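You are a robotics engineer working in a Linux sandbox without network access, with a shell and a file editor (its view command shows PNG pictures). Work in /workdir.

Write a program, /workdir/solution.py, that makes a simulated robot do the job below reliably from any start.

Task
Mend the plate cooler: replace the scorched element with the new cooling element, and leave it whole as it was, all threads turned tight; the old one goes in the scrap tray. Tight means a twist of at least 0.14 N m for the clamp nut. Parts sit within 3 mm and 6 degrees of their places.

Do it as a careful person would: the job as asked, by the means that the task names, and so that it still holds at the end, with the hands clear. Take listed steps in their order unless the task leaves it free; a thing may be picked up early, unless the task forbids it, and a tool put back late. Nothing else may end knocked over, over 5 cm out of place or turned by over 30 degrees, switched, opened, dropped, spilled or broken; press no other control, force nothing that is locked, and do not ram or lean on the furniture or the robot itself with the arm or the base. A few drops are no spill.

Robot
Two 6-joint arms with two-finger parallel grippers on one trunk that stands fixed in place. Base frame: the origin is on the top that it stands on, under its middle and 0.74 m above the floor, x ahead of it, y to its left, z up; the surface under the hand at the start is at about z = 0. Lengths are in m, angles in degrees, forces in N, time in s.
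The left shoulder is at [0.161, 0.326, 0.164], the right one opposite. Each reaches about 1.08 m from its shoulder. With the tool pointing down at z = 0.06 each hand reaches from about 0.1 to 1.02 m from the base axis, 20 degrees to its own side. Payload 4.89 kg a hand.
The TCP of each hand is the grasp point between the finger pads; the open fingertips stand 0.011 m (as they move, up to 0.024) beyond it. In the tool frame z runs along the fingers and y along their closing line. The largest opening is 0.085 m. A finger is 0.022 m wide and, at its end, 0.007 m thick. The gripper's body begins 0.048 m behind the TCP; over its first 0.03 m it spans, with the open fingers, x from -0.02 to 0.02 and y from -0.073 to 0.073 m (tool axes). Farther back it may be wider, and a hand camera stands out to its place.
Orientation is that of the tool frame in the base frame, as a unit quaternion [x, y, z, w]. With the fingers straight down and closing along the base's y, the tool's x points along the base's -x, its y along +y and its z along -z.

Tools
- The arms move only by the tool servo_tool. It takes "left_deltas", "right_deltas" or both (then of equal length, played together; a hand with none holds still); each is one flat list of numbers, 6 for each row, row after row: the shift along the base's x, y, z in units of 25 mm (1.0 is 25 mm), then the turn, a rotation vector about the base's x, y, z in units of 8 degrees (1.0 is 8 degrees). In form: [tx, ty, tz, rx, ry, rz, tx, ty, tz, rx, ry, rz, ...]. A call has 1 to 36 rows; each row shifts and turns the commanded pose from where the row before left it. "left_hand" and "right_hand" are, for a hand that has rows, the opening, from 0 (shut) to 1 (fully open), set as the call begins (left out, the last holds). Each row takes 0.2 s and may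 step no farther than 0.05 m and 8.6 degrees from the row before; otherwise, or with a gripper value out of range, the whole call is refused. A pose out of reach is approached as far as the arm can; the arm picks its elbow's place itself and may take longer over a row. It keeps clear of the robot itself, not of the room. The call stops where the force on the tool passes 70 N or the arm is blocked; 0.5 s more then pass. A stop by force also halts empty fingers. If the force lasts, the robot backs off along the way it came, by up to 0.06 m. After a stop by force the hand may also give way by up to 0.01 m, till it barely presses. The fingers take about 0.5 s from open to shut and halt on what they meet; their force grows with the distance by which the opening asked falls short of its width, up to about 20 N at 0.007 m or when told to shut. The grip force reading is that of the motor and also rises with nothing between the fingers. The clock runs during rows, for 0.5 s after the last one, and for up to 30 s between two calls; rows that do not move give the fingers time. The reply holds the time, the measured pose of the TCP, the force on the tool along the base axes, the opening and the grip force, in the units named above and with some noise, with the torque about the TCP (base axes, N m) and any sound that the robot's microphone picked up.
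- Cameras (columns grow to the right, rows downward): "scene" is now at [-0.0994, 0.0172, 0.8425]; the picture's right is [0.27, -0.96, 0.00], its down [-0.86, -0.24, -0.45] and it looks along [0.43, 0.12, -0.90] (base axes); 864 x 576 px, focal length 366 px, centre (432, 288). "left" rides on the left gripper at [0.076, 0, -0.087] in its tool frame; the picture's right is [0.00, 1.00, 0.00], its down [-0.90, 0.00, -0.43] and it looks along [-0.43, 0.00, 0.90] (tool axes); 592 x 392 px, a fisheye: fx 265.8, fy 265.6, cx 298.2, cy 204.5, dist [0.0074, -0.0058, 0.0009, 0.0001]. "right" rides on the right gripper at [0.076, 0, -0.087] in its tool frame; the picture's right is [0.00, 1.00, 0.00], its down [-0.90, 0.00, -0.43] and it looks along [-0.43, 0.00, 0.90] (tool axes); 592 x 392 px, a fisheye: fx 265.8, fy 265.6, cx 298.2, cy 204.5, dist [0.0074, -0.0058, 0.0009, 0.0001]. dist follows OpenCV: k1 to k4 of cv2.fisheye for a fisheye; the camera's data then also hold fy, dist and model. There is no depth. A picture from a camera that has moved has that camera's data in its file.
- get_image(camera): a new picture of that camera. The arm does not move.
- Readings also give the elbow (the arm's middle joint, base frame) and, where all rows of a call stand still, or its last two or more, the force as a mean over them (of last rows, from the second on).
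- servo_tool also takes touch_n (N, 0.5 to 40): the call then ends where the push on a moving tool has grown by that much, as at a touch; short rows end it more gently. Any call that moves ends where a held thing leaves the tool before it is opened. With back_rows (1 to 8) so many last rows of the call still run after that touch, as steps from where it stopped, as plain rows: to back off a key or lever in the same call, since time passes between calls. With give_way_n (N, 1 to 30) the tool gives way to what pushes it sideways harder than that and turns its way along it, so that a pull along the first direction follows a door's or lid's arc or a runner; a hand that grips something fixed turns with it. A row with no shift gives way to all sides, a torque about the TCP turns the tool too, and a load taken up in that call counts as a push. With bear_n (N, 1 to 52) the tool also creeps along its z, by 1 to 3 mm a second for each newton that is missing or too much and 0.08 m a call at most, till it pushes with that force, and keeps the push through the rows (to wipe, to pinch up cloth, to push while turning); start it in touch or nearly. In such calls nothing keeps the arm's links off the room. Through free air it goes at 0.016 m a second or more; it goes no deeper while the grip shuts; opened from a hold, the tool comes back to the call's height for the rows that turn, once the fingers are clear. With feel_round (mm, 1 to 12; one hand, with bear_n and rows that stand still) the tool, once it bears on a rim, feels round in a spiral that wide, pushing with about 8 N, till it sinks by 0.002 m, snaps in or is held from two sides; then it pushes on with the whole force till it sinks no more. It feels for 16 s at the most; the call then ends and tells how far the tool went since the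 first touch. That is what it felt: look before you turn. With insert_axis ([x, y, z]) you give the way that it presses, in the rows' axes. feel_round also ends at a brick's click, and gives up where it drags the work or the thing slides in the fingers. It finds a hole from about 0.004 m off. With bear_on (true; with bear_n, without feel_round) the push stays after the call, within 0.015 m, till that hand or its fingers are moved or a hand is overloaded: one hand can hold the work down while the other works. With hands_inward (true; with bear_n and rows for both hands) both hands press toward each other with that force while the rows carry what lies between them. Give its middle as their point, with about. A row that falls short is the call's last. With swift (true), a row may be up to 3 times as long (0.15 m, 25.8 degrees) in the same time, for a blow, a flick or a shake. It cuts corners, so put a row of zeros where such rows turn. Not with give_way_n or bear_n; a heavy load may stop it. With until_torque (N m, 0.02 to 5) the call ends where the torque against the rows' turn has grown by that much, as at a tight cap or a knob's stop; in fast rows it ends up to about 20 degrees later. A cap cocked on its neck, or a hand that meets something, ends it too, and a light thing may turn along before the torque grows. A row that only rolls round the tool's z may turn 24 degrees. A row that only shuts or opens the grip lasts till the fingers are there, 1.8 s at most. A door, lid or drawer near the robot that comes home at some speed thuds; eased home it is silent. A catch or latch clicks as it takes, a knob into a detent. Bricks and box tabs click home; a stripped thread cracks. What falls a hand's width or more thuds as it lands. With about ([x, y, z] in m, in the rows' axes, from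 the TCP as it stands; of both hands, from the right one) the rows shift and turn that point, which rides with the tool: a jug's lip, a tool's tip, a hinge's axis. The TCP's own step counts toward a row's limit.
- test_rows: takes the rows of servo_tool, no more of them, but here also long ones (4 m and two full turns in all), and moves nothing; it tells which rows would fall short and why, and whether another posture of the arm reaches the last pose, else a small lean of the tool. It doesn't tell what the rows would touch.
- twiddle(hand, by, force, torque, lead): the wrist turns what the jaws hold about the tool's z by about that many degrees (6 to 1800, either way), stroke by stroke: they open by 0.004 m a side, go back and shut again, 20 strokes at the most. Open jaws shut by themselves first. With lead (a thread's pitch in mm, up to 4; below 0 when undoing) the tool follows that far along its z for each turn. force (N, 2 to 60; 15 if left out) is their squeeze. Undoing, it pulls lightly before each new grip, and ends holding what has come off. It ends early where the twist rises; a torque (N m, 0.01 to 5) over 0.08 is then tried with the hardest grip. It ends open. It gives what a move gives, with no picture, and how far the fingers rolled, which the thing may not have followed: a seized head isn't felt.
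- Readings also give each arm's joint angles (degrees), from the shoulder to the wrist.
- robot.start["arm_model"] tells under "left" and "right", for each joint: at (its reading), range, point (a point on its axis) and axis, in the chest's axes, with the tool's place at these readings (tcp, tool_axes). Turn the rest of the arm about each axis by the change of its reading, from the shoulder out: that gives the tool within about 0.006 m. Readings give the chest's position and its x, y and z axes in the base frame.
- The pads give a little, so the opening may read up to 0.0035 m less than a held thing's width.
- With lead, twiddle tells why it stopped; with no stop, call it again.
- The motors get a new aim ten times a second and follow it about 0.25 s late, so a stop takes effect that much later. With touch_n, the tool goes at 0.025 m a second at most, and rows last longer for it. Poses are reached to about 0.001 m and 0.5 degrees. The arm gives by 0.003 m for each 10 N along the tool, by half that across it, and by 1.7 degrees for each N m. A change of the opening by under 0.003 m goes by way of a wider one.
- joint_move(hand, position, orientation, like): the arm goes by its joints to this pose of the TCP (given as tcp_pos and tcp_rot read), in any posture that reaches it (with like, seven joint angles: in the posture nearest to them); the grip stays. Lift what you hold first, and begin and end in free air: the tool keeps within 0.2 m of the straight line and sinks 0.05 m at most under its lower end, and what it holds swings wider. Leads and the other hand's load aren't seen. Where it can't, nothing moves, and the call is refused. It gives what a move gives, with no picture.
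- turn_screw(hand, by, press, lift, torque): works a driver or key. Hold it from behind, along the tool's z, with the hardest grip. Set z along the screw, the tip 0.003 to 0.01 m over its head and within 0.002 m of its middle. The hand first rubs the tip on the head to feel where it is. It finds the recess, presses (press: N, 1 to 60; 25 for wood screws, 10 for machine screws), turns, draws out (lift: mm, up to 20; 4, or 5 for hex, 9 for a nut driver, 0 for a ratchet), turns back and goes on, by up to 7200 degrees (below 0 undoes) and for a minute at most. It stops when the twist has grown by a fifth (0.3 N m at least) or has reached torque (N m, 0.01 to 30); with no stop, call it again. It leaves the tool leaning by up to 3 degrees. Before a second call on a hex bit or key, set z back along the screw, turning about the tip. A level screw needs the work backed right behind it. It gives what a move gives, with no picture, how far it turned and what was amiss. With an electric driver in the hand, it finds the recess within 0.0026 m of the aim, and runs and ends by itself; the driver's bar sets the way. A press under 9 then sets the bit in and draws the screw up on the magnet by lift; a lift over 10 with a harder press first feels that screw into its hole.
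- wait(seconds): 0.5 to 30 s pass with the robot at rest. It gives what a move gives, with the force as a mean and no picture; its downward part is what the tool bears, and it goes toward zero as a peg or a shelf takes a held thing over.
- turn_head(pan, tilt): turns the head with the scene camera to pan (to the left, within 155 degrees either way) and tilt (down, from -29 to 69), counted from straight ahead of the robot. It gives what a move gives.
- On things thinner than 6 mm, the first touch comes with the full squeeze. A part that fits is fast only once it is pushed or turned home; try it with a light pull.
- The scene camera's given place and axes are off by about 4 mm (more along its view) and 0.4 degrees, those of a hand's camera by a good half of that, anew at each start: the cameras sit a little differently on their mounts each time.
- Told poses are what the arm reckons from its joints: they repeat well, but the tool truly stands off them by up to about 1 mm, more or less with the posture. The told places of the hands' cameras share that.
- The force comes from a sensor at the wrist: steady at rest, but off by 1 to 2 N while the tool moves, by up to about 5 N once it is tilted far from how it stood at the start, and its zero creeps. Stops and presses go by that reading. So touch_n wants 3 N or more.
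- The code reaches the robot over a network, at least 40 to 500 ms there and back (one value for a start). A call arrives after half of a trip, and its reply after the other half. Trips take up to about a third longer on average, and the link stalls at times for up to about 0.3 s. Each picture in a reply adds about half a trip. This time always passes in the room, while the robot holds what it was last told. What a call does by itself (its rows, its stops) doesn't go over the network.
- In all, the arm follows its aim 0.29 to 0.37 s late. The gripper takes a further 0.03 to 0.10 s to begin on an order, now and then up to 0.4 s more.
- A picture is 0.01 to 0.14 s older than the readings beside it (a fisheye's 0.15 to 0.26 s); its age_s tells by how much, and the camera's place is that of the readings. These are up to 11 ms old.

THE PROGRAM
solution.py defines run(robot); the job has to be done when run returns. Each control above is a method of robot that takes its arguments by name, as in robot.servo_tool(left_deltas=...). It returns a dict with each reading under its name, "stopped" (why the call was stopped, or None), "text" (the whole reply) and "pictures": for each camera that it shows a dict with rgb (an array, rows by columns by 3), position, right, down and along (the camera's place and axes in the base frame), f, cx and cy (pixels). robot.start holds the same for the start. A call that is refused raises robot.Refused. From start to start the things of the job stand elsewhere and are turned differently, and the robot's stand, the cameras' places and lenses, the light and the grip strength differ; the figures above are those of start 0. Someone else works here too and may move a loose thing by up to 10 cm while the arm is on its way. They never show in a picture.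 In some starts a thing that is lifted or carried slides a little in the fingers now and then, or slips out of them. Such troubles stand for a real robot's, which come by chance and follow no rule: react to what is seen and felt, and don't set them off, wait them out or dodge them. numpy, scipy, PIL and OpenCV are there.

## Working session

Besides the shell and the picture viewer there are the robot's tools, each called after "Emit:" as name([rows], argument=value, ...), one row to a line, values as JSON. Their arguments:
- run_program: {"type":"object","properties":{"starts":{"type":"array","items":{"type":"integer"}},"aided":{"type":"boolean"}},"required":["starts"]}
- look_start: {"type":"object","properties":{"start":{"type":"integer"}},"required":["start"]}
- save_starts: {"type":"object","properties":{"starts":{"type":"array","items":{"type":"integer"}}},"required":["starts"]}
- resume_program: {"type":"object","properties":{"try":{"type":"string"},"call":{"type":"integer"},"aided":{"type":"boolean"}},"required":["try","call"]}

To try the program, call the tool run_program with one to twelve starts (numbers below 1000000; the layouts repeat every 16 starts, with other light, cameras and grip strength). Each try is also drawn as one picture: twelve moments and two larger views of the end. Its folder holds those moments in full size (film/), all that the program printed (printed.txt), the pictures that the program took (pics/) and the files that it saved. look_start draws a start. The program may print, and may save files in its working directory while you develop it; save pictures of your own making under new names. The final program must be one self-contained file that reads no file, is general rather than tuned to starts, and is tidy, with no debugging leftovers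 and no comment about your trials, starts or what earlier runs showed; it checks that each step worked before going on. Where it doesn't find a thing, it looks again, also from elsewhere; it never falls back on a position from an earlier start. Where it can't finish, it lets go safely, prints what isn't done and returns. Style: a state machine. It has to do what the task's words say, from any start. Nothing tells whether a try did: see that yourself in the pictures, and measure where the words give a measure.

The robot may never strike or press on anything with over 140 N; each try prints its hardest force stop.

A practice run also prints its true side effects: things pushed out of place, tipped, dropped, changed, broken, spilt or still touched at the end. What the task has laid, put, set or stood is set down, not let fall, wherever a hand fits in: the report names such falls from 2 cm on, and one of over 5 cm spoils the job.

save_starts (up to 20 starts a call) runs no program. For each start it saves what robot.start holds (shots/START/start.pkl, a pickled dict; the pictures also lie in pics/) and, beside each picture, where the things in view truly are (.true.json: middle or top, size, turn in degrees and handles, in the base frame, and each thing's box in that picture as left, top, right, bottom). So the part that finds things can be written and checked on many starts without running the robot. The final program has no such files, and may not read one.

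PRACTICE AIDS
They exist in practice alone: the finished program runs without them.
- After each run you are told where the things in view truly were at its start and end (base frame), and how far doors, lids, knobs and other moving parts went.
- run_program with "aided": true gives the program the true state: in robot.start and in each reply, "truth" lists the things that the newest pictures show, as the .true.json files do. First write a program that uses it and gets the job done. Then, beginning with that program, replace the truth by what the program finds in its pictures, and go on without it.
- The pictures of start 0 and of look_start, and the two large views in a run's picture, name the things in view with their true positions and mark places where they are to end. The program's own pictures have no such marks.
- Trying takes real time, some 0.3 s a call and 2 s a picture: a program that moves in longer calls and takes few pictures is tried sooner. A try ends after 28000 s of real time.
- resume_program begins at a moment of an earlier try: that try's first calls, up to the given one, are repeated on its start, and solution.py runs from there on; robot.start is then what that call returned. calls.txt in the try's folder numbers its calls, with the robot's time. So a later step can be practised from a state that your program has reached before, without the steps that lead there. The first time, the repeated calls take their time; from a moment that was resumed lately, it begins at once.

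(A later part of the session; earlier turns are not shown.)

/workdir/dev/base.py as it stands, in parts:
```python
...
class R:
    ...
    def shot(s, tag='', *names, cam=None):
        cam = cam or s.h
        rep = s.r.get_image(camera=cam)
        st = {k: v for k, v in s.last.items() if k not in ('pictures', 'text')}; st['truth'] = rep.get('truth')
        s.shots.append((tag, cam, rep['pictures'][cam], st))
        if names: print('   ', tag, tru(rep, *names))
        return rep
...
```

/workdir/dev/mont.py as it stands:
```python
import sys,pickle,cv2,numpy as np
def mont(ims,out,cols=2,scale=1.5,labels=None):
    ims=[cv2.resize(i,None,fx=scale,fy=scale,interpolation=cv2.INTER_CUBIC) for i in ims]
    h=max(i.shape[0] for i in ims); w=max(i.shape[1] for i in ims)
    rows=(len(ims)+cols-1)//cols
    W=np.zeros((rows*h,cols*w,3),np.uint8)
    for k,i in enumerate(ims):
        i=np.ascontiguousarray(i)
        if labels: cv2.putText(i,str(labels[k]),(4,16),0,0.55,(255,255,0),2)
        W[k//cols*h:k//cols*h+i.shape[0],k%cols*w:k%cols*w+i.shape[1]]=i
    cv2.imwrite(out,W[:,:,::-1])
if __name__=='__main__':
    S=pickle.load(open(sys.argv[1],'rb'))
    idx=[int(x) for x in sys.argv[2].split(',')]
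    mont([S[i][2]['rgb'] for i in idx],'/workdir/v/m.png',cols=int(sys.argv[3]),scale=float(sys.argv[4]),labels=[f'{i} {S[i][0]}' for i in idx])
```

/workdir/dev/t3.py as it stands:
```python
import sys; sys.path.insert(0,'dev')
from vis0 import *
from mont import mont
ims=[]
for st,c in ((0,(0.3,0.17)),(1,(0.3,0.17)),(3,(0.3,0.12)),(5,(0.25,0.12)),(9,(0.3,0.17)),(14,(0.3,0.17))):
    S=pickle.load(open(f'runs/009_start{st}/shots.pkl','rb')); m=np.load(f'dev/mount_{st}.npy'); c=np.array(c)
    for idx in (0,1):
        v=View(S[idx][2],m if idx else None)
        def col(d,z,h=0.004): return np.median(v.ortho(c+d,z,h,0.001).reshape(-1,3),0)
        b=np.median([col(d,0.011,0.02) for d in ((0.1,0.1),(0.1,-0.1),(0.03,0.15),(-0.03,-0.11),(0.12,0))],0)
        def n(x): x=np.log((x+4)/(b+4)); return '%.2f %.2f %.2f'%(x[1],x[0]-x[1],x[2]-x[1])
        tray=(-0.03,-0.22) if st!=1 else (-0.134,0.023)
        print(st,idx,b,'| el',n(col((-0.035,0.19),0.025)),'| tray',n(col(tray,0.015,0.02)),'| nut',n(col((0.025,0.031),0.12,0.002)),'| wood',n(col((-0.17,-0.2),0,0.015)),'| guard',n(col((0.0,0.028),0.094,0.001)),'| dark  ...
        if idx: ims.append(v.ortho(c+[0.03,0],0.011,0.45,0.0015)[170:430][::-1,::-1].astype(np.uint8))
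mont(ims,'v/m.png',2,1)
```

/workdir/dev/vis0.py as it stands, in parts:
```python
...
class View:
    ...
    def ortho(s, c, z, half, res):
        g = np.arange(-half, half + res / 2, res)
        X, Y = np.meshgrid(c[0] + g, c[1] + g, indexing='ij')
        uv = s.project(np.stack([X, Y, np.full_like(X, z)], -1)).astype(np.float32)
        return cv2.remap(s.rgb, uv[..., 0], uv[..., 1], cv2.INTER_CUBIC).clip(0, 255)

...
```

View /workdir/v/m.png

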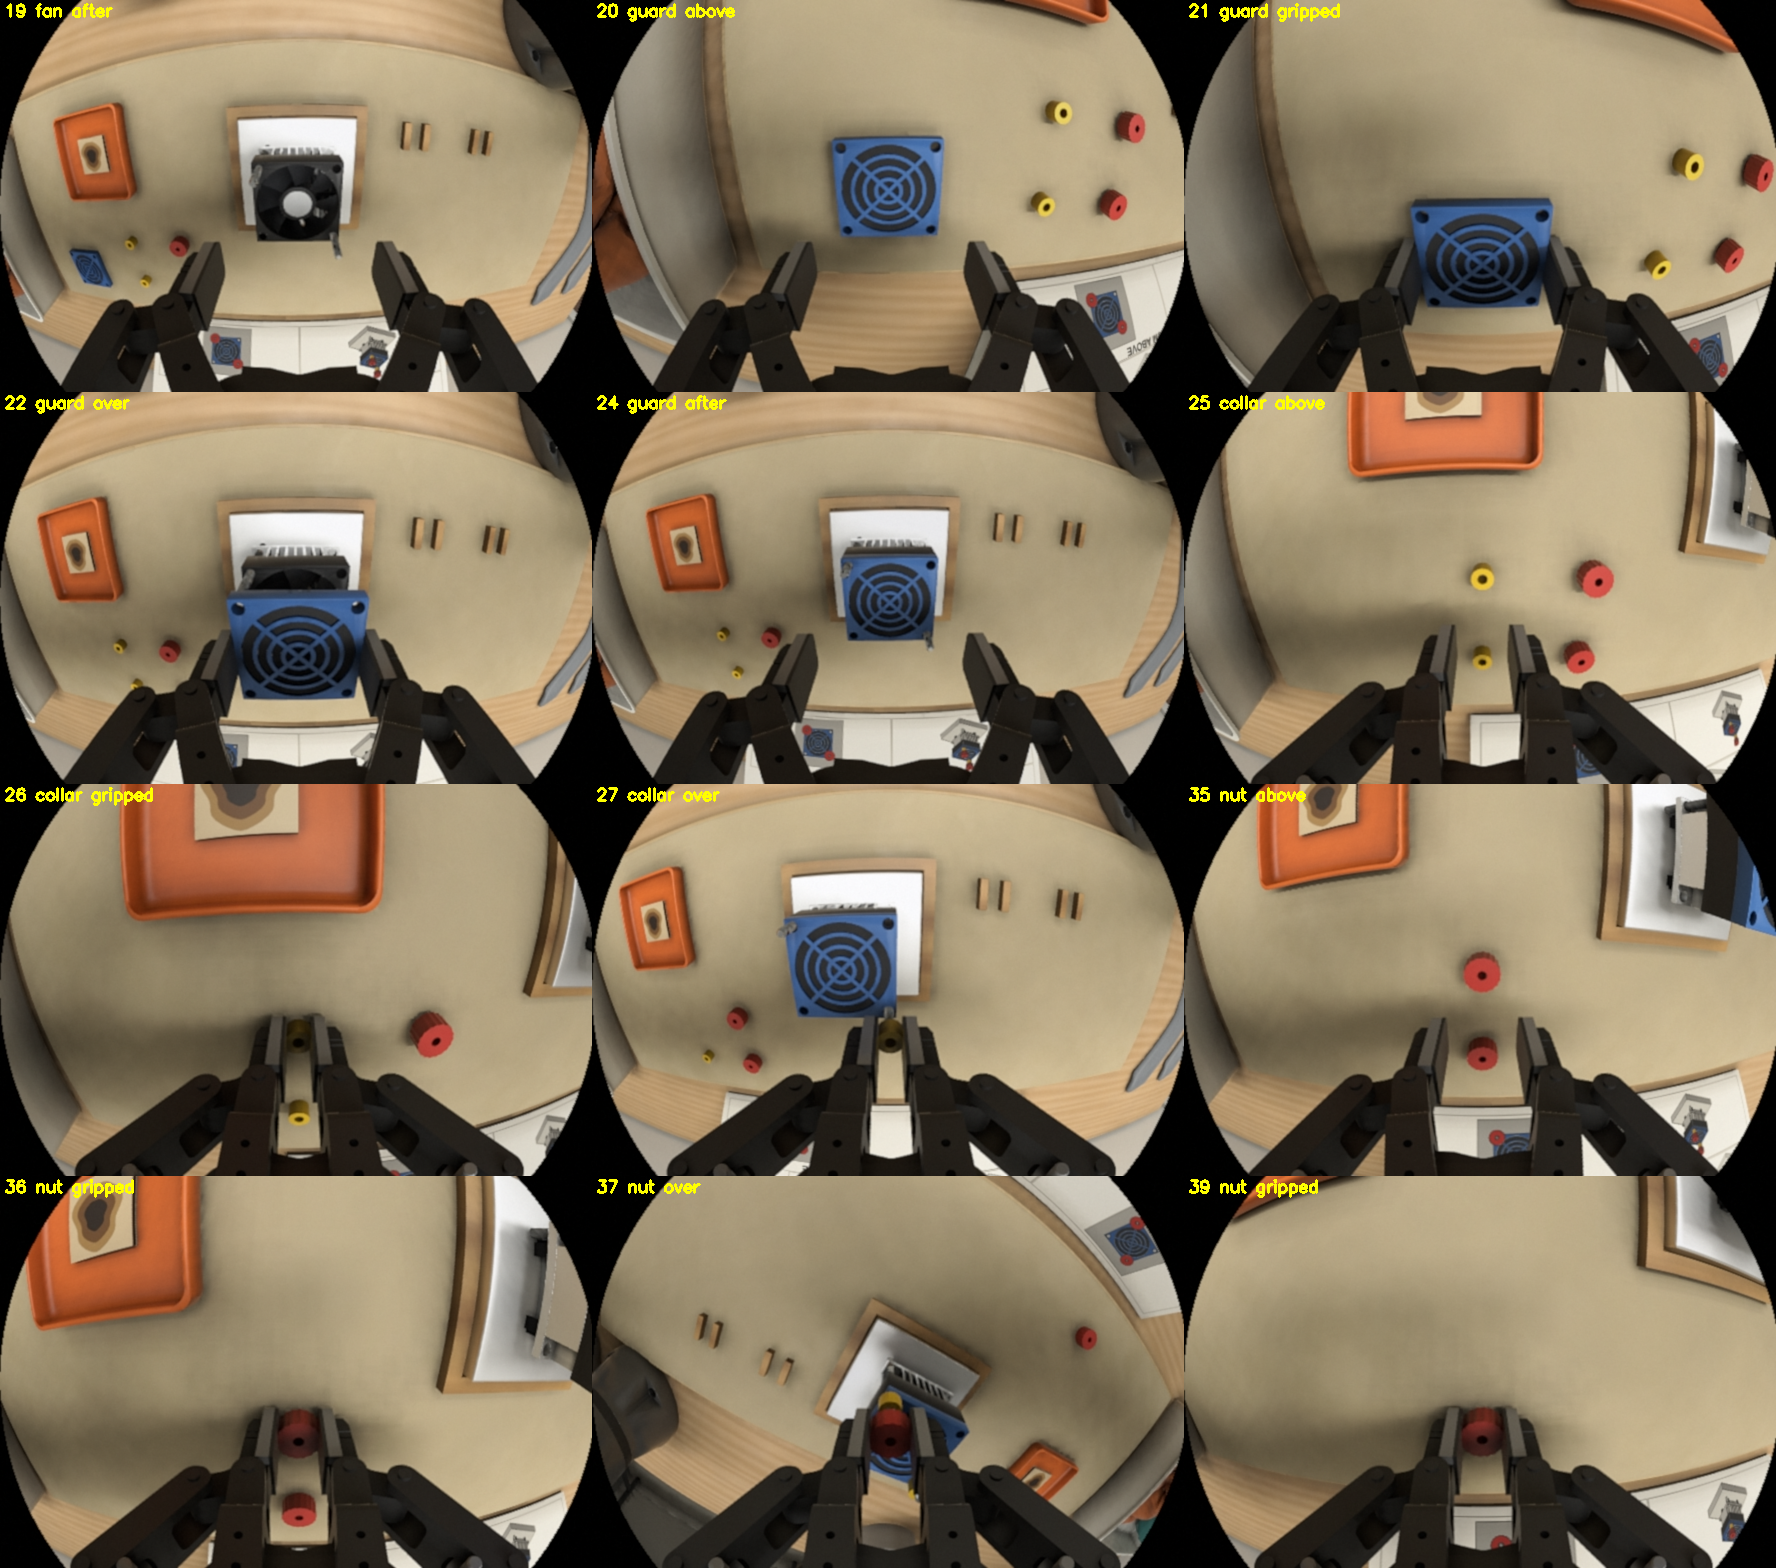

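```bash
cd /workdir; python dev/t2.py; python dev/t3.py
```

```text
0 mount [ 1.18 -1.17 -4.08] [ 0.33 -0.21  0.08] xg=298.87 yg=169.73 ag=0.30 xp=299.35 yp=169.46 ap=-1.50 med 0.235
1 mount [-0.11  0.79  1.13] [ 0.   -0.3   0.12] xg=299.89 yg=169.35 ag=0.39 xp=300.43 yp=169.41 ap=-1.82 med 0.257
3 mount [-1.03  1.71  1.96] [ 0.41 -0.27  0.1 ] xg=299.59 yg=119.94 ag=1.79 xp=299.76 yp=119.56 ap=-0.23 med 0.243
5 mount [-0.18 -0.26 -0.07] [ 0.04 -0.23 -0.03] xg=249.94 yg=119.08 ag=2.04 xp=250.17 yp=119.00 ap=1.80 med 0.265
9 mount [ 0.68  2.28 -6.69] [-0.14 -0.12 -0.1 ] xg=299.48 yg=170.29 ag=1.15 xp=299.85 yp=170.33 ap=-0.05 med 0.261
14 mount [ 0.82  0.59 -1.4 ] [-0.1   0.12  0.19] xg=300.40 yg=170.54 ag=0.64 xp=300.89 yp=170.64 ap=-2.18 med 0.275
0 0 [210.177 190.447 153.542] | el 0.28 -0.09 0.19 | tray -0.38 0.51 -0.26 | nut -0.70 0.70 0.13 | wood -0.06 0.08 -0.04 | guard -1.14 -0.32 0.59 | dark board -0.01 -0.00 0.00
0 1 [167.336 145.493 112.96 ] | el 0.37 -0.09 0.19 | tray -0.37 0.55 -0.38 | nut -0.69 0.78 0.11 | wood -0.03 0.09 -0.07 | guard -0.48 -0.29 0.49 | dark board -0.34 0.02 -0.04
1 0 [193.592 175.919 139.964] | el 0.29 -0.09 0.18 | tray -0.31 0.44 -0.19 | nut -1.01 0.93 0.12 | wood -0.07 0.08 -0.04 | guard -1.17 -0.31 0.53 | dark board -0.02 0.00 0.01
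1 1 [176.101 157.02  124.899] | el 0.40 -0.09 0.19 | tray -0.28 0.49 -0.26 | nut -0.64 0.75 0.13 | wood -0.05 0.09 -0.08 | guard -0.14 -0.21 0.40 | dark board -0.33 0.02 -0.04
3 0 [211.34  190.952 146.453] | el 0.27 -0.09 0.21 | tray -0.42 0.52 -0.35 | nut -0.42 0.39 -0.02 | wood -0.13 0.09 -0.05 | guard 0.13 -0.11 0.23 | dark board -0.02 0.00 -0.00
3 1 [176.519 160.141 125.85 ] | el 0.34 -0.09 0.21 | tray -0.36 0.54 -0.41 | nut -0.68 0.76 0.12 | wood -0.04 0.09 -0.08 | guard -0.37 -0.24 0.46 | dark board -0.33 0.01 -0.05
5 0 [199.388 178.258 140.217] | el 0.28 -0.08 0.18 | tray -0.34 0.51 -0.27 | nut -0.57 0.53 -0.02 | wood -0.05 0.08 -0.05 | guard 0.10 -0.12 0.27 | dark board 0.03 -0.00 -0.01
5 1 [178.975 162.748 128.407] | el 0.36 -0.08 0.20 | tray -0.30 0.54 -0.38 | nut -0.64 0.73 0.13 | wood 0.01 0.09 -0.07 | guard 0.02 -0.16 0.35 | dark board -0.28 0.01 -0.04
9 0 [209.58  186.978 142.166] | el 0.27 -0.09 0.19 | tray -0.41 0.53 -0.33 | nut -0.70 0.67 0.11 | wood -0.06 0.08 -0.04 | guard -1.20 -0.28 0.61 | dark board -0.01 0.00 0.00
9 1 [190.773 167.051 127.918] | el 0.36 -0.10 0.21 | tray -0.37 0.54 -0.38 | nut -0.69 0.76 0.12 | wood -0.02 0.09 -0.07 | guard -0.52 -0.27 0.48 | dark board -0.34 0.02 -0.04
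14 0 [169.16  154.861 125.684] | el 0.29 -0.08 0.18 | tray -0.39 0.51 -0.23 | nut 0.03 0.05 0.01 | wood -0.10 0.08 -0.05 | guard 0.18 -0.11 0.20 | dark board -0.02 -0.00 -0.00
14 1 [179.473 163.511 131.468] | el 0.37 -0.08 0.18 | tray -0.37 0.55 -0.37 | nut -0.68 0.76 0.13 | wood -0.02 0.09 -0.08 | guard -0.45 -0.24 0.47 | dark board -0.33 0.01 -0.04
```

View /workdir/v/m.png

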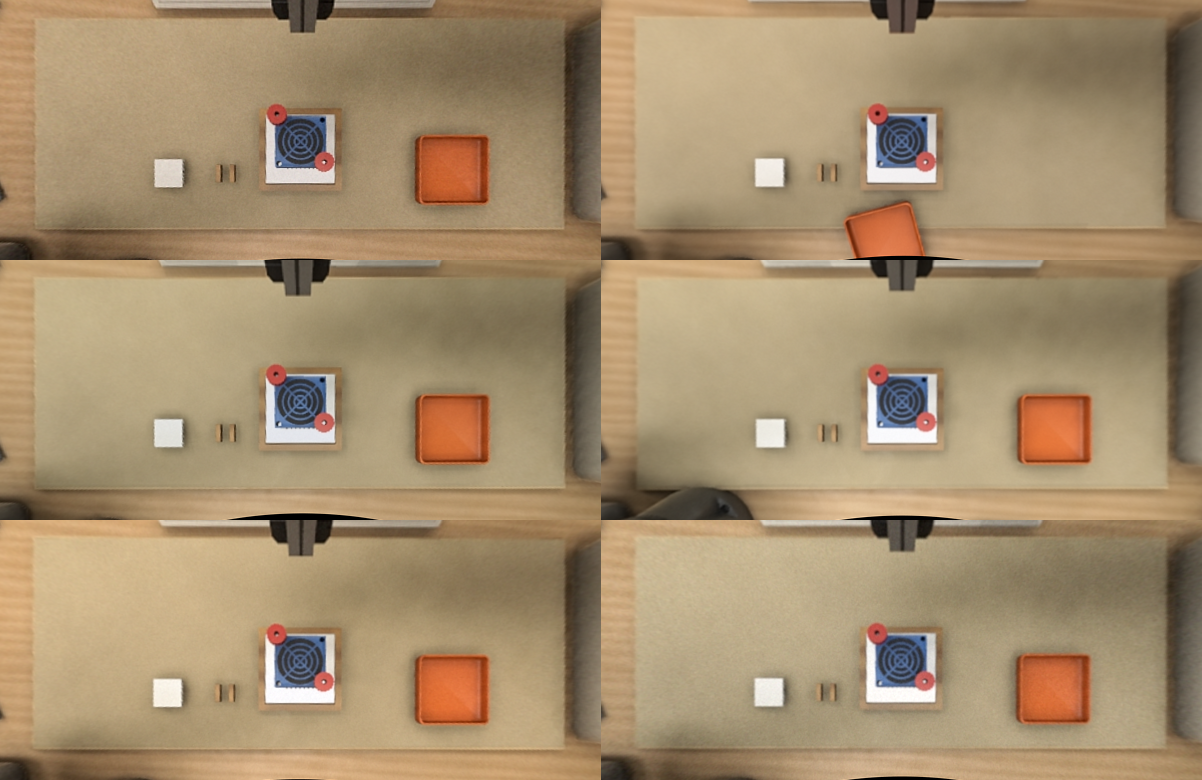

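```bash
cd /workdir; cat > dev/t4.py <<'E'
import sys; sys.path.insert(0,'dev')
from vis0 import *
from mont import mont
ims=[];lab=[]
S=pickle.load(open('runs/008_start5/shots.pkl','rb')); m=np.load('dev/mount_5.npy')
S0=pickle.load(open('runs/007_start0/shots.pkl','rb')); m0=np.load('dev/mount_0.npy')
for SS,mm,i,c,z,h in ((S,m,10,(0.38,0.39),0.015,0.04),(S,m,10,(0.38,0.39),0.035,0.04),(S,m,11,(0.38,0.39),0.015,0.04),(S,m,15,(0.38,0.27),0.031,0.04),(S,m,5,(0.215,0.31),0.025,0.04),(S,m,25,(0.331,-0.08),0.022,0.02),(S,m,35,(0.331,-0.011),0.026,0.02),(S,m,3,(0.25,0.12),0.04,0.04)):
    v=View(SS[i][2],mm); o=v.ortho(c,z,h,h/200); ims.append(o.astype(np.uint8)); lab.append(f'{i} z={z} h={h}')
mont(ims,'v/m.png',4,1,lab)
E
python dev/t4.py
```

```text
(no output)
```

View /workdir/v/m.png

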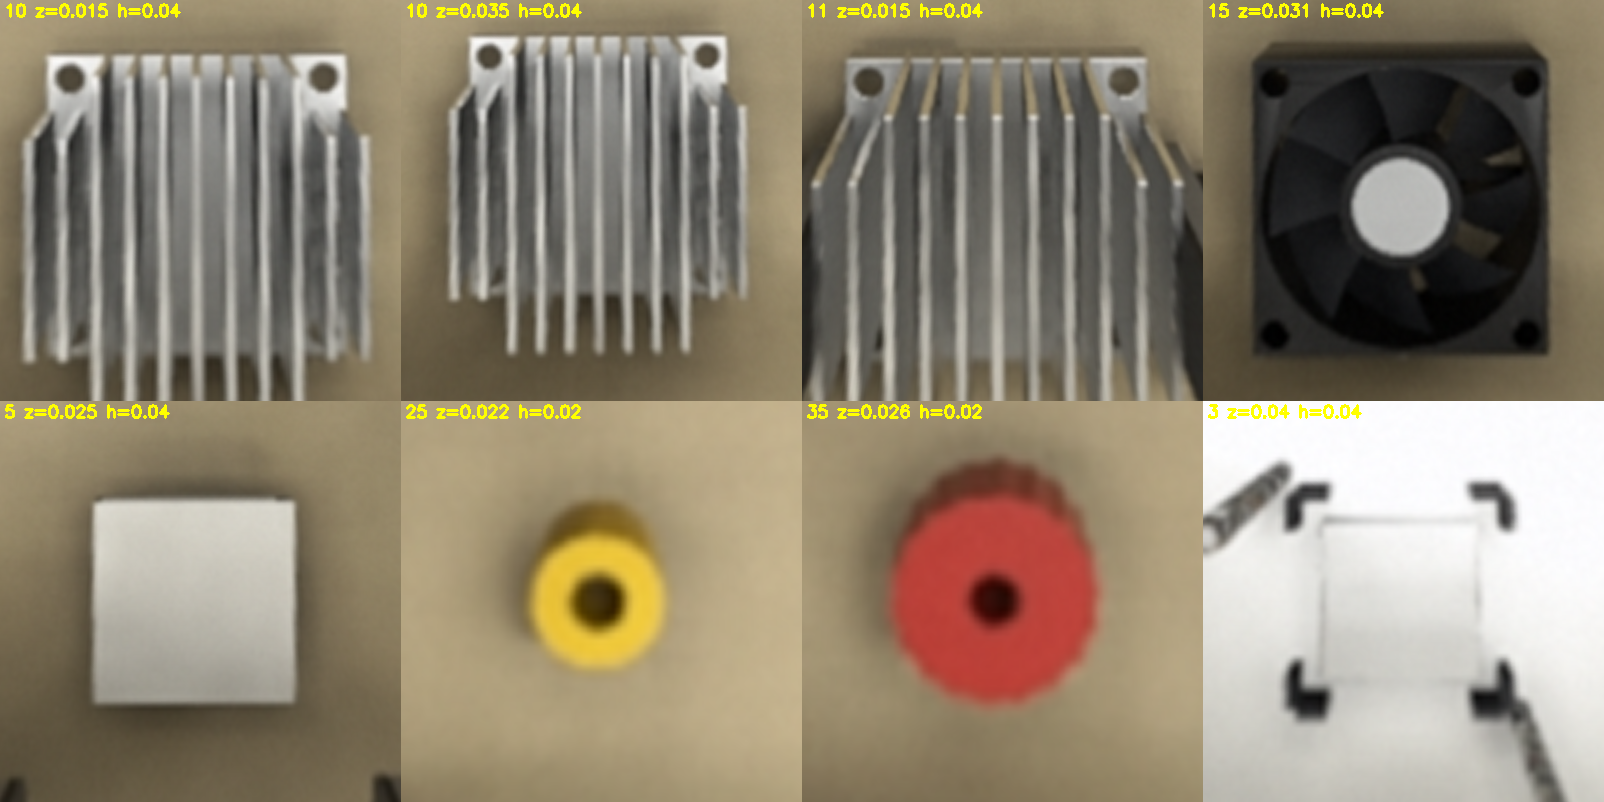

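```bash
mkdir -p /workdir/src; cd /workdir; cat > src/a_vision.py <<'E'
"""Mend the plate cooler with the right hand.

The cooler is a stack on two studs: plate, element, heat sink, fan, guard and,
on each stud, a collar and a clamp nut. The program takes the stack down part by
part, lays the scorched element in the scrap tray and builds the stack up again
on the new element. Lengths are in metres and angles in degrees. A pose is an
array (x, y, z, yaw, lean about x, lean about y) of the middle of a part's underside.
"""
from dataclasses import dataclass

import cv2
import numpy as np
from scipy.ndimage import gaussian_filter1d, map_coordinates
from scipy.optimize import least_squares
from scipy.spatial.transform import Rotation

MM = 0.001


# ---------------------------------------------------------------- geometry

def turned(vector, yaw):
    """A level vector (x, y) turned by yaw about the vertical."""
    cos, sin = np.cos(np.radians(yaw)), np.sin(np.radians(yaw))
    return np.asarray(vector, float) @ np.array([[cos, sin], [-sin, cos]])


def wrapped(angle, period):
    """The angle, less whole periods, that is nearest to zero."""
    return (angle + period / 2) % period - period / 2


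def apart(a, b):
    """The level distance between two points."""
    return float(np.hypot(a[0] - b[0], a[1] - b[1]))


def pose_at(xy, z, yaw=0.0):
    return np.array([xy[0], xy[1], z, yaw, 0.0, 0.0])


def attitude(pose):
    lean = Rotation.from_rotvec([pose[4], pose[5], 0.0], degrees=True)
    return (lean * Rotation.from_euler("z", pose[3], degrees=True)).as_matrix()


def placed(points, pose):
    """Points of a part's own frame, in the base frame."""
    return points @ attitude(pose).T + pose[:3]


# ---------------------------------------------------------------- the things

@dataclass
class Edge:
    """Points on a part across which a colour channel falls along the normals.

    With a wall below it, the wall's foot is the outline wherever the wall faces the camera.
    """
    channel: str
    points: np.ndarray
    normals: np.ndarray
    wall: float = 0.0


def ring(channel, radius, z, sign=1, wall=0.0, centre=(0.0, 0.0), count=28):
    normals = np.array([[*turned((1, 0), 360 * (i + 0.5) / count), 0.0] for i in range(count)])
    return Edge(channel, normals * radius + [*centre, z], sign * normals, wall)


def sides(channel, half, z, facing=(0, 90, 180, 270), span=0.85, wall=0.0, count=14):
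    spots = [(yaw, along) for yaw in facing for along in np.linspace(-span, span, count)]
    points = [[*turned((half, half * along), yaw), z] for yaw, along in spots]
    normals = [[*turned((1, 0), yaw), 0.0] for yaw, _ in spots]
    return Edge(channel, np.array(points), np.array(normals), wall)


@dataclass(eq=False)
class Kind:
    """A sort of thing: how it looks and, for a part, where it sits and how it is held."""
    name: str
    colour: str
    half: float             # half its width
    height: float
    symmetry: float         # the least turn that leaves it looking the same; 0 if round
    outline: list           # edges that can be told apart from a rough pose
    details: list           # edges that lie too close together for that
    seat: float = 0.0       # its underside above the board when it is fitted
    hold: float = 0.0       # the TCP above its underside when it is held
    opening: float = 0.0    # the opening of the fingers that go round it


GRILLE = [ring("blue", 26.2 * MM, 9.4 * MM, -1)] + [
    ring("blue", (radius + sign * 1.38) * MM, 9.4 * MM, sign)
    for radius in (6.94, 13.44, 19.96) for sign in (1, -1)]

NUT = Kind("clamp nut", "red", 10.4 * MM, 15 * MM, 0,
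           [ring("red", 10.4 * MM, 15 * MM)], [ring("red", 2.7 * MM, 15 * MM, -1, count=12)],
           seat=94.4 * MM, hold=26 * MM, opening=0.4)
COLLAR = Kind("collar", "yellow", 6.6 * MM, 11 * MM, 0,
              [ring("yellow", 6.6 * MM, 11 * MM)], [ring("yellow", 2.9 * MM, 11 * MM, -1, count=12)],
              seat=83.4 * MM, hold=25.5 * MM, opening=0.3)
GUARD = Kind("guard", "blue", 29.5 * MM, 9.4 * MM, 90,
             [sides("blue", 29.45 * MM, 9.4 * MM, wall=9.4 * MM)], GRILLE,
             seat=74 * MM, hold=20.5 * MM, opening=0.85)
FAN = Kind("fan", "black", 29.5 * MM, 20 * MM, 90,
           [sides("black", 29.5 * MM, 20 * MM, wall=20 * MM)], [ring("white", 9.9 * MM, 20 * MM)],
           seat=54 * MM, hold=21 * MM, opening=0.85)
SINK = Kind("heat sink", "grey", 29.5 * MM, 24 * MM, 180,
            [sides("blue", 29.5 * MM, 24 * MM, (90, 270), span=0.55, wall=22 * MM),
             sides("blue", 29.5 * MM, 4 * MM, (0, 180), span=0.95, count=28)], [],
            seat=30 * MM, hold=20.5 * MM, opening=0.85)
NEW_ELEMENT = Kind("new element", "white", 20 * MM, 5 * MM, 90,
                   [sides("white", 20 * MM, 5 * MM)], [],
                   seat=25 * MM, hold=23 * MM, opening=0.6)
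OLD_ELEMENT = Kind("scorched element", "scorched", 20 * MM, 5 * MM, 90,
                   [sides("white", 20 * MM, 5 * MM)], [],
                   seat=25 * MM, hold=23 * MM, opening=0.6)
PLATE = Kind("plate", "white", 49.55 * MM, 14.7 * MM, 90,
             [sides("white", 49.55 * MM, 14.7 * MM, count=20)], [])
TRAY = Kind("scrap tray", "orange", 50 * MM, 18 * MM, 90, [], [])

STUD_OFFSET = 25 * MM       # from the cooler's middle, along both of its axes
STUD_TOP = 101 * MM         # above the board
PITCH = 0.7 * MM
TIGHT = 0.2                 # N m


# ---------------------------------------------------------------- pictures

CHANNELS = {"red": (1, -1, 0), "yellow": (0, 1, -1), "blue": (-1, 0, 1),
            "white": (0, 0, 1), "black": (0, -1, 0)}
FINGER_ROW = 0.085          # in a hand picture the fingers begin this many focal lengths below the centre


def colour_mask(rgb, colour):
    """Where a picture, divided by the board's colour, shows the named colour."""
    red, light, blue = np.moveaxis(np.log(rgb + 0.025), -1, 0)
    red, blue = red - light, blue - light
    cool = blue - red
    rules = {
        "board": lambda: (abs(red) < 0.055) & (abs(blue + 0.03) < 0.1) & (light > -0.8),
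        "red": lambda: (red > 0.4) & (blue > -0.12),
        "orange": lambda: (red > 0.3) & (blue < -0.12),
        "yellow": lambda: (blue < -0.4) & (red < 0.3) & (light > -0.7),
        "blue": lambda: (cool > 0.5) | ((cool > 0.25) & (light < -0.6)),
        "black": lambda: light < -0.95,
        "grey": lambda: (cool > 0.12) & (cool < 0.5) & (light > -1.1),
        "white": lambda: (cool > 0.15) & (cool < 0.5) & (light > 0.0),
        "scorched": lambda: (light < -0.45) & (red < 0.35) & (red > -0.1),
    }
    return rules[colour]()


class Picture:
    """A picture with its camera, its colours divided by those of the board."""

    def __init__(self, shot, mount=np.zeros(6), board=np.ones(3)):
        self.rgb = (shot["rgb"] / board).astype(np.float32)
        left, _, right = np.linalg.svd(np.array([shot["right"], shot["down"], shot["along"]], float))
        self.told_axes, self.told_position = left @ right, np.array(shot["position"], float)
        self.focal = np.array([shot["f"], shot.get("fy", shot["f"])])
        self.centre = np.array([shot["cx"], shot["cy"]])
        self.fisheye = shot["dist"] if shot.get("model") == "fisheye" else None
        self.clear = shot["rgb"].max(axis=2) > 3
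        if self.fisheye is not None:
            self.clear[int(self.centre[1] + FINGER_ROW * self.focal[1]):] = False
        self.remount(mount)

    def remount(self, mount):
        """Correct the told camera by a shift and a turn in its own axes."""
        self.position = self.told_position + mount[:3] @ self.told_axes
        self.axes = Rotation.from_rotvec(mount[3:], degrees=True).as_matrix() @ self.told_axes

    def project(self, points):
        seen = (np.asarray(points) - self.position) @ self.axes.T
        if self.fisheye is None:
            return seen[..., :2] / np.maximum(seen[..., 2:], 1e-6) * self.focal + self.centre
        off_axis = np.hypot(seen[..., 0], seen[..., 1]) + 1e-12
        angle = np.arctan2(off_axis, seen[..., 2])
        bent = angle * np.polyval([*self.fisheye[::-1], 1.0], angle ** 2)
        return seen[..., :2] * (bent / off_axis)[..., None] * self.focal + self.centre

    def plan(self, pose, half, cell):
        """A level square round a pose, seen from straight above: colours, what is in view, places."""
        steps = np.arange(-round(half / cell), round(half / cell) + 1) * cell
        places = turned(np.stack(np.meshgrid(steps, steps, indexing="ij"), -1), pose[3]) + pose[:2]
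        heights = np.full((*places.shape[:2], 1), pose[2])
        pixels = self.project(np.concatenate([places, heights], -1)).astype(np.float32)
        clear = cv2.remap(self.clear.astype(np.uint8), pixels, None, cv2.INTER_NEAREST) > 0
        return cv2.remap(self.rgb, pixels, None, cv2.INTER_LINEAR), clear, places

    def share(self, colour, pose, half):
        """How much of what is in view of a level square has the colour."""
        rgb, clear, _ = self.plan(pose, half, MM)
        return colour_mask(rgb, colour)[clear].sum() / max(clear.sum(), 1)

    def search(self, kind, near, radius, floor):
        """Rough poses of what looks like the kind within radius of near, the likeliest first."""
        cell = max(MM, kind.half / 14)
        rgb, clear, places = self.plan(pose_at(near, floor + 0.7 * kind.height),
                                       radius + 2 * kind.half, cell)
        mask = (colour_mask(rgb, kind.colour) & clear).astype(np.float32)
        yaws = np.arange(-45, 45, 5) if kind.symmetry else np.zeros(1)
        scores = np.array([cv2.filter2D(mask, -1, stencil(kind, yaw, cell)) for yaw in yaws])
        best = np.where(np.linalg.norm(places - near[:2], axis=-1) <= radius, scores.max(axis=0), 0)
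        poses = []
        while best.max() > 0.5 and len(poses) < 4:
            peak = np.unravel_index(best.argmax(), best.shape)
            around = np.linalg.norm(places - places[peak], axis=-1) < 1.5 * kind.half
            middle = places[around & (best > best[peak] - 0.02)].mean(axis=0)
            poses.append(pose_at(middle, floor, yaws[scores[:, peak[0], peak[1]].argmax()]))
            best[around] = 0
        return poses

    def trace(self, edges, pose, reach):
        """Find each edge within reach pixels of where the pose puts it."""
        found, turn = [], attitude(pose)
        across = np.arange(-reach - 1, reach + 1.01, 0.25)
        for edge in edges:
            normals = edge.normals @ turn.T
            facing = ((self.position - placed(edge.points, pose)) * normals).sum(axis=1) > 0
            points = edge.points - np.outer(facing, [0, 0, edge.wall])
            world = placed(points, pose)
            pixels = self.project(world)
            along = self.project(world + 0.1 * MM * np.cross(turn[:, 2], normals)) - pixels
            along /= np.linalg.norm(along, axis=1, keepdims=True)
            out = along[:, ::-1] * [1, -1]
            out *= np.sign(((self.project(world + 0.1 * MM * normals) - pixels) * out).sum(axis=1))[:, None]
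            lines = pixels[:, None] + out[:, None] * across[:, None]
            channel = self.rgb @ np.float32(CHANNELS[edge.channel])
            profile = np.mean([map_coordinates(channel, (lines + side * along[:, None]).T[::-1],
                                               order=1, mode="nearest").T for side in (-1, 0, 1)], axis=0)
            fall = -4 * gaussian_filter1d(profile, 2.5, axis=1, order=1, mode="nearest")
            at, rows = fall[:, 4:-4].argmax(axis=1) + 4, np.arange(len(points))
            before, peak, after = fall[rows, at - 1], fall[rows, at], fall[rows, at + 1]
            shift = across[at] + 0.125 * (before - after) / np.minimum(before - 2 * peak + after, -1e-9)
            clear = map_coordinates(self.clear, pixels.T[::-1], order=0)
            good = clear & (peak >= before) & (peak >= after) & (peak > 0.03)
            found.append(np.hstack([points, pixels + out * shift[:, None], out])[good])
        return np.vstack(found)

    def misses(self, marks, pose):
        """By how many pixels the pose misses each traced mark."""
        return ((self.project(placed(marks[:, :3], pose)) - marks[:, 3:5]) * marks[:, 5:]).sum(axis=1)


def stencil(kind, yaw, cell):
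    """A filter that gives 1 on a patch of the kind's shape with none of its colour around it."""
    margin = 3 * MM + 0.25 * kind.half
    count = int((kind.half + 2 * margin) * 1.42 / cell)
    steps = np.arange(-count, count + 1) * cell
    places = turned(np.stack(np.meshgrid(steps, steps, indexing="ij"), -1), -yaw)
    size = abs(places).max(axis=-1) if kind.symmetry else np.linalg.norm(places, axis=-1)
    inside = (size < kind.half) & (size > 0.45 * kind.half)
    outside = (size > kind.half + 0.3 * margin) & (size < kind.half + 1.3 * margin)
    return (inside / inside.sum() - outside / outside.sum()).astype(np.float32)


def fit(pictures, kind, pose, free=(0, 1, 3)):
    """Refine the free entries of a rough pose on the kind's edges; also gives the share of edges met."""
    pose = np.array(pose, float)
    free = [i for i in free if i != 3 or kind.symmetry]
    every = kind.outline + kind.details
    for edges, reach in ((kind.outline, 6), (kind.outline, 4), (kind.outline, 2.5), (every, 1.5), (every, 1.5)):
        marks = [picture.trace(edges, pose, reach) for picture in pictures]
        if sum(map(len, marks)) < 12:
            return pose, 0.0

        def misses(values):
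            pose[free] = values
            return np.concatenate([p.misses(m, pose) for p, m in zip(pictures, marks)])

        best = least_squares(misses, pose[free], loss="cauchy", f_scale=reach / 4, x_scale="jac", max_nfev=12)
        pose[free] = best.x
    return pose, (abs(best.fun) < 0.8).sum() / (len(pictures) * sum(len(e.points) for e in every))


def fit_mount(pictures, poses, top):
    """Find how the hand camera sits on its mount from views of the whole cooler.

    poses holds the guard's pose as fitted in each picture alone, and top the height of its top face.
    Gives the mount, the pose of the cooler's underside and the typical miss in pixels.
    """
    marks = []
    for picture, pose in zip(pictures, poses):
        plate, _ = fit([picture], PLATE, pose - [0, 0, GUARD.seat, 0, 0, 0])
        marks.append((picture.trace(GUARD.outline + GUARD.details, pose, 1.5),
                      picture.trace(PLATE.outline, plate, 1.5)))
    floor = top - GUARD.height - GUARD.seat
    doubt = np.array([3 * MM] * 3 + [0.35] * 3)

    def misses(values):
        guard, plate = pose_at(values[6:8], floor + GUARD.seat, values[8]), pose_at(values[9:11], floor, values[11])
        parts = [values[:6] / doubt]
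        for picture, (on_guard, on_plate) in zip(pictures, marks):
            picture.remount(values[:6])
            miss = np.concatenate([picture.misses(on_guard, guard), picture.misses(on_plate, plate)])
            parts.append(np.sign(miss) * 0.4 * np.sqrt(np.log1p((miss / 0.4) ** 2)))
        return np.concatenate(parts)

    rough = np.mean(poses, axis=0)[[0, 1, 3]]
    best = least_squares(misses, np.concatenate([np.zeros(6), rough, rough]), x_scale="jac", max_nfev=40)
    return best.x[:6], pose_at(best.x[6:8], floor, best.x[8]), np.median(abs(best.fun))
E
cat > dev/t5.py <<'E'
import sys,pickle,time; sys.path.insert(0,'src')
from a_vision import *
np.set_printoptions(suppress=True,precision=2,linewidth=200)
K=np.array([1000,1000,1000,1,1,1])
for st,c,zg in ((0,(0.3,0.17),94.1),(1,(0.3,0.17),94.8),(3,(0.3,0.12),95.0),(5,(0.25,0.12),94.5),(9,(0.3,0.17),95.4),(14,(0.3,0.17),95.0)):
    S=pickle.load(open(f'runs/009_start{st}/shots.pkl','rb')); t=time.time()
    rgb,clear,_=Picture(S[0][2]).plan(pose_at((0.35,0.1),0),0.3,0.005); b=np.median(rgb[clear],0)
    p=Picture(S[0][2],board=b); cand=p.search(GUARD,np.array([0.35,0.1]),0.6,0.085); print(st,'scene',b,[x[:4]*K[:4] for x in cand], 'tray',[x[:4]*K[:4] for x in p.search(TRAY,np.array([0.35,0.1]),0.6,0.011)],'el',[x[:4]*K[:4] for x in p.search(NEW_ELEMENT,np.array([0.35,0.1]),0.6,0.02)])
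    rgb,clear,_=Picture(S[1][2]).plan(cand[0]*[1,1,0,0,0,0],0.13,0.003); b=np.median(rgb[clear],0)
    p=Picture(S[1][2],board=b); g=p.search(GUARD,cand[0],0.05,0.085)[0]; g,s=fit([p],GUARD,g,(0,1,2,3)); print('  high',b,g*K,round(s,2), 'tray',[x[:4]*K[:4] for x in p.search(TRAY,g,0.45,0.011)],'el',[x[:4]*K[:4] for x in p.search(NEW_ELEMENT,g,0.45,0.02)])
    P=[Picture(S[i][2],board=b) for i in range(2,12)]; F=[fit([q],GUARD,q.search(GUARD,g,0.02,g[2])[0],(0,1,2,3)) for q in P]
    print('  sup',np.array([f[1] for f in F]))
    m,cp,med=fit_mount(P,[f[0] for f in F],zg/1000); print('  mount',m*K,cp*K,round(med,3),round(time.time()-t,1))
    pickle.dump((m,b),open(f'dev/cal_{st}.pkl','wb'))
    for q in P: q.remount(m)
    print('  plate',[ (np.round((lambda f:np.r_[((f[0]-cp)*K)[[0,1,3]],f[1]])(fit([P[i]],PLATE,cp)),2)) for i in (2,4,6,8)])
    E=[Picture(S[i][2],m,b) for i in (12,13)]; e=E[0].search(NEW_ELEMENT,np.array(c)+[-0.035,0.19],0.1,0.02)[0]
    print('  el',[(f[0]*K,round(f[1],2)) for f in (fit(E[:1],NEW_ELEMENT,e,(0,1,2,3)),fit(E,NEW_ELEMENT,e,range(6)))])
E
python dev/t5.py
```

```text
0 scene [204.04 178.8  142.92] [array([302.59, 182.18,  85.  ,   0.  ]), array([  95.04, -258.54,   85.  ,    0.  ]), array([-219.98,  -81.21,   85.  ,   25.  ]), array([ 130.15, -456.99,   85.  ,    0.  ])] tray [array([275.71, -37.86,  11.  ,   0.  ])] el [array([271.67, 374.52,  20.  ,   0.  ]), array([276.43, 212.86,  20.  ,   0.  ]), array([ 95.41, 606.73,  20.  ,   0.  ]), array([276.12, 154.29,  20.  ,   0.  ])]
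  high [159.41 137.02 106.41] [300.06 168.06  81.57  -3.05   0.     0.  ] 0.82 tray [array([269.7, -49.8,  11. ,   0. ])] el [array([265.06, 356.63,  20.  ,   0.  ]), array([270.54, 197.58,  20.  ,   0.  ])]
  sup [0.88 0.86 0.75 0.87 0.26 0.83 0.8  0.87 0.83 0.87]
  mount [ 1.04 -1.35 -3.89  0.36 -0.25  0.05] [298.94 169.71  10.7    1.15   0.     0.  ] 0.229 2.6
  plate [array([-0.15, -0.27, -1.15,  0.81]), array([ 0.31,  0.02, -1.24,  0.82]), array([ 0.03,  0.54, -1.26,  0.8 ]), array([-0.58, -0.07, -1.23,  0.81])]
  el [(array([263.54, 360.52,  19.12,  -0.06,   0.  ,   0.  ]), np.float64(1.0)), (array([263.56, 359.83,  19.32,  -0.01,   0.06,  -0.87]), np.float64(0.76))]
1 scene [186.48 165.9  131.12] [array([300.27, 174.17,  85.  ,   0.  ]), array([  91.31, -261.94,   85.  ,  -25.  ]), array([ 130.01, -455.86,   85.  ,    0.  ])] tray [array([166.67, 197.62,  11.  ,  15.  ])] el [array([268.57, 364.69,  20.  ,   0.  ]), array([273.93, 204.64,  20.  ,   0.  ]), array([193.1 , 675.48,  20.  , -45.  ]), array([274.29, 146.73,  20.  ,   0.  ])]
  high [168.16 145.43 115.62] [298.8  168.32  86.32  -4.35   0.     0.  ] 0.81 tray [array([172.42, 193.32,  11.  ,  20.  ])] el [array([264.51, 360.46,  20.  ,   0.  ]), array([269.27, 199.27,  20.  ,   0.  ])]
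  sup [0.87 0.85 0.78 0.87 0.81 0.83 0.79 0.85 0.87 0.87]
  mount [-0.02  0.39  1.54  0.08 -0.27  0.13] [299.94 169.33  11.4   -0.57   0.     0.  ] 0.202 2.5
  plate [array([ 0.48, -0.37,  0.56,  0.8 ]), array([0.29, 0.36, 0.51, 0.8 ]), array([0.24, 0.17, 0.51, 0.81]), array([-0.03, -0.1 ,  0.49,  0.81])]
  el [(array([265.03, 359.21,  20.21,   0.09,   0.  ,   0.  ]), np.float64(1.0)), (array([265.06, 359.19,  20.3 ,   0.05,  -0.16,  -1.08]), np.float64(1.0))]
3 scene [205.31 177.63 135.13] [array([296.27, 115.8 ,  85.  ,   0.  ]), array([-198.91,  -92.8 ,   85.  ,   25.  ]), array([  91.71, -273.19,   85.  ,    0.  ]), array([  31.45, -268.87,   85.  ,  -25.  ])] tray [array([ 271.43, -104.46,   11.  ,    0.  ]), array([ 282.14, -385.71,   11.  ,    0.  ])] el [array([263.71, 305.43,  20.  ,   0.  ]), array([270.  , 146.43,  20.  ,   0.  ]), array([270.  ,  87.86,  20.  ,   0.  ]), array([ 235.  , -487.86,   20.  ,    0.  ])]
  high [170.44 152.34 119.87] [295.36 119.87  86.09  -4.51   0.     0.  ] 0.83 tray [array([265.  , -99.78,  11.  ,   0.  ])] el [array([259.82, 311.12,  20.  ,   0.  ]), array([264.29, 150.22,  20.  ,   0.  ])]
  sup [0.88 0.88 0.17 0.85 0.73 0.86 0.79 0.84 0.8  0.87]
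  mount [-0.95  1.61  2.26  0.42 -0.27  0.08] [299.56 120.    11.6   -0.23   0.     0.  ] 0.185 2.4
  plate [array([ 0.17, -0.23,  0.29,  0.8 ]), array([ 0.45, -0.1 ,  0.09,  0.82]), array([0.31, 0.29, 0.27, 0.8 ]), array([-0.28, -0.1 ,  0.04,  0.81])]
  el [(array([264.7 , 310.16,  20.26,   0.  ,   0.  ,   0.  ]), np.float64(1.0)), (array([264.75, 310.12,  20.13,  -0.01,  -0.18,  -2.82]), np.float64(1.0))]
5 scene [201.84 177.07 138.6 ] [array([243.38, 117.28,  85.  ,   0.  ]), array([  85.34, -274.23,   85.  ,    0.  ])] tray [array([ 217.14, -102.14,   11.  ,    0.  ]), array([ 243.88, -384.18,   11.  ,    0.  ])] el [array([210.71, 306.43,  20.  ,   0.  ]), array([216.12, 147.14,  20.  ,   0.  ]), array([ 197.62, -478.33,   20.  ,    0.  ]), array([188.69, 658.33,  20.  , -45.  ])]
  high [179.   160.75 128.38] [249.95 117.95  84.31  -3.46   0.     0.  ] 0.79 tray [array([ 219.6 , -101.69,   11.  ,    0.  ])] el [array([214.24, 307.95,  20.  ,   0.  ]), array([218.88, 148.31,  20.  ,   0.  ])]
  sup [0.87 0.85 0.78 0.85 0.79 0.85 0.79 0.88 0.77 0.87]
  mount [-0.15 -0.56  0.39  0.08 -0.21 -0.03] [249.9  119.09  11.1    0.37   0.     0.  ] 0.185 2.3
  plate [array([-0.1 , -0.18, -0.34,  0.81]), array([ 0.2 , -0.13, -0.5 ,  0.8 ]), array([ 0.25, -0.01, -0.36,  0.79]), array([ 0.08,  0.2 , -0.53,  0.8 ])]
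  el [(array([215.27, 309.14,  20.46,  -0.01,   0.  ,   0.  ]), np.float64(1.0)), (array([215.24, 309.14,  20.28,   0.03,  -0.4 ,  -0.67]), np.float64(1.0))]
9 scene [204.89 176.69 133.  ] [array([305.75, 175.86,  85.  ,   0.  ]), array([  96.09, -259.72,   85.  ,    0.  ]), array([ 131.91, -457.34,   85.  ,    0.  ]), array([  36.74, -252.13,   85.  ,  -25.  ])] tray [array([278.57, -42.86,  11.  ,   0.  ]), array([ 283.57, -320.36,   11.  ,    0.  ])] el [array([276.19, 367.62,  20.  ,   0.  ]), array([279.64, 148.57,  20.  ,   0.  ]), array([ 237.64, -402.11,   20.  ,    0.  ]), array([280.57, 206.86,  20.  ,   0.  ])]
  high [181.7  157.68 120.71] [300.97 169.12  79.07  -1.97   0.     0.  ] 0.78 tray [array([270.61, -46.95,  11.  ,   0.  ])] el [array([265.97, 356.98,  20.  ,   0.  ]), array([271.44, 198.65,  20.  ,   0.  ])]
  sup [0.86 0.85 0.83 0.86 0.8  0.85 0.77 0.86 0.79 0.87]
  mount [ 0.52  1.79 -6.31 -0.05 -0.17 -0.15] [299.49 170.37  12.     0.61   0.     0.  ] 0.187 2.5
  plate [array([ 0.29, -0.03, -0.7 ,  0.8 ]), array([ 0.03,  0.08, -0.82,  0.81]), array([ 0.35,  0.43, -0.72,  0.8 ]), array([ 0.18, -0.11, -0.79,  0.8 ])]
  el [(array([264.98, 360.58,  21.52,  -0.19,   0.  ,   0.  ]), np.float64(1.0)), (array([264.93, 360.46,  20.48,  -0.23,   0.2 ,  -0.85]), np.float64(0.99))]
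14 scene [162.85 143.28 115.36] [array([288.89, 166.38,  85.  ,   0.  ]), array([  77.92, -271.12,   85.  ,    0.  ]), array([32.87, -1.14, 85.  ,  0.  ]), array([-192.38,  -75.31,   85.  ,   25.  ])] tray [array([260.71, -51.79,  11.  ,   0.  ]), array([ 263.96, -327.92,   11.  ,    0.  ])] el [array([257.14, 356.43,  20.  ,   0.  ]), array([262.14, 196.43,  20.  ,   0.  ]), array([260.71, 139.29,  20.  ,   0.  ]), array([180.86, 664.  ,  20.  , -45.  ])]
  high [172.9  154.94 124.66] [301.3  170.64  83.69  -3.27   0.     0.  ] 0.81 tray [array([270.95, -47.22,  11.  ,   0.  ])] el [array([267.02, 362.07,  20.  ,   0.  ]), array([270.35, 201.59,  20.  ,   0.  ])]
  sup [0.87 0.82 0.81 0.87 0.77 0.85 0.75 0.86 0.79 0.87]
  mount [ 0.86  0.02 -0.83 -0.    0.12  0.2 ] [300.43 170.58  11.6    0.2    0.     0.  ] 0.206 2.5
  plate [array([-0.12, -0.18, -0.19,  0.8 ]), array([ 0.17,  0.01, -0.3 ,  0.8 ]), array([ 0.61, -0.05, -0.24,  0.8 ]), array([-0.  , -0.23, -0.36,  0.8 ])]
  el [(array([265.05, 360.84,  20.42,  -0.21,   0.  ,   0.  ]), np.float64(1.0)), (array([265.13, 360.73,  20.21,  -0.28,  -0.24,  -3.23]), np.float64(0.99))]
```

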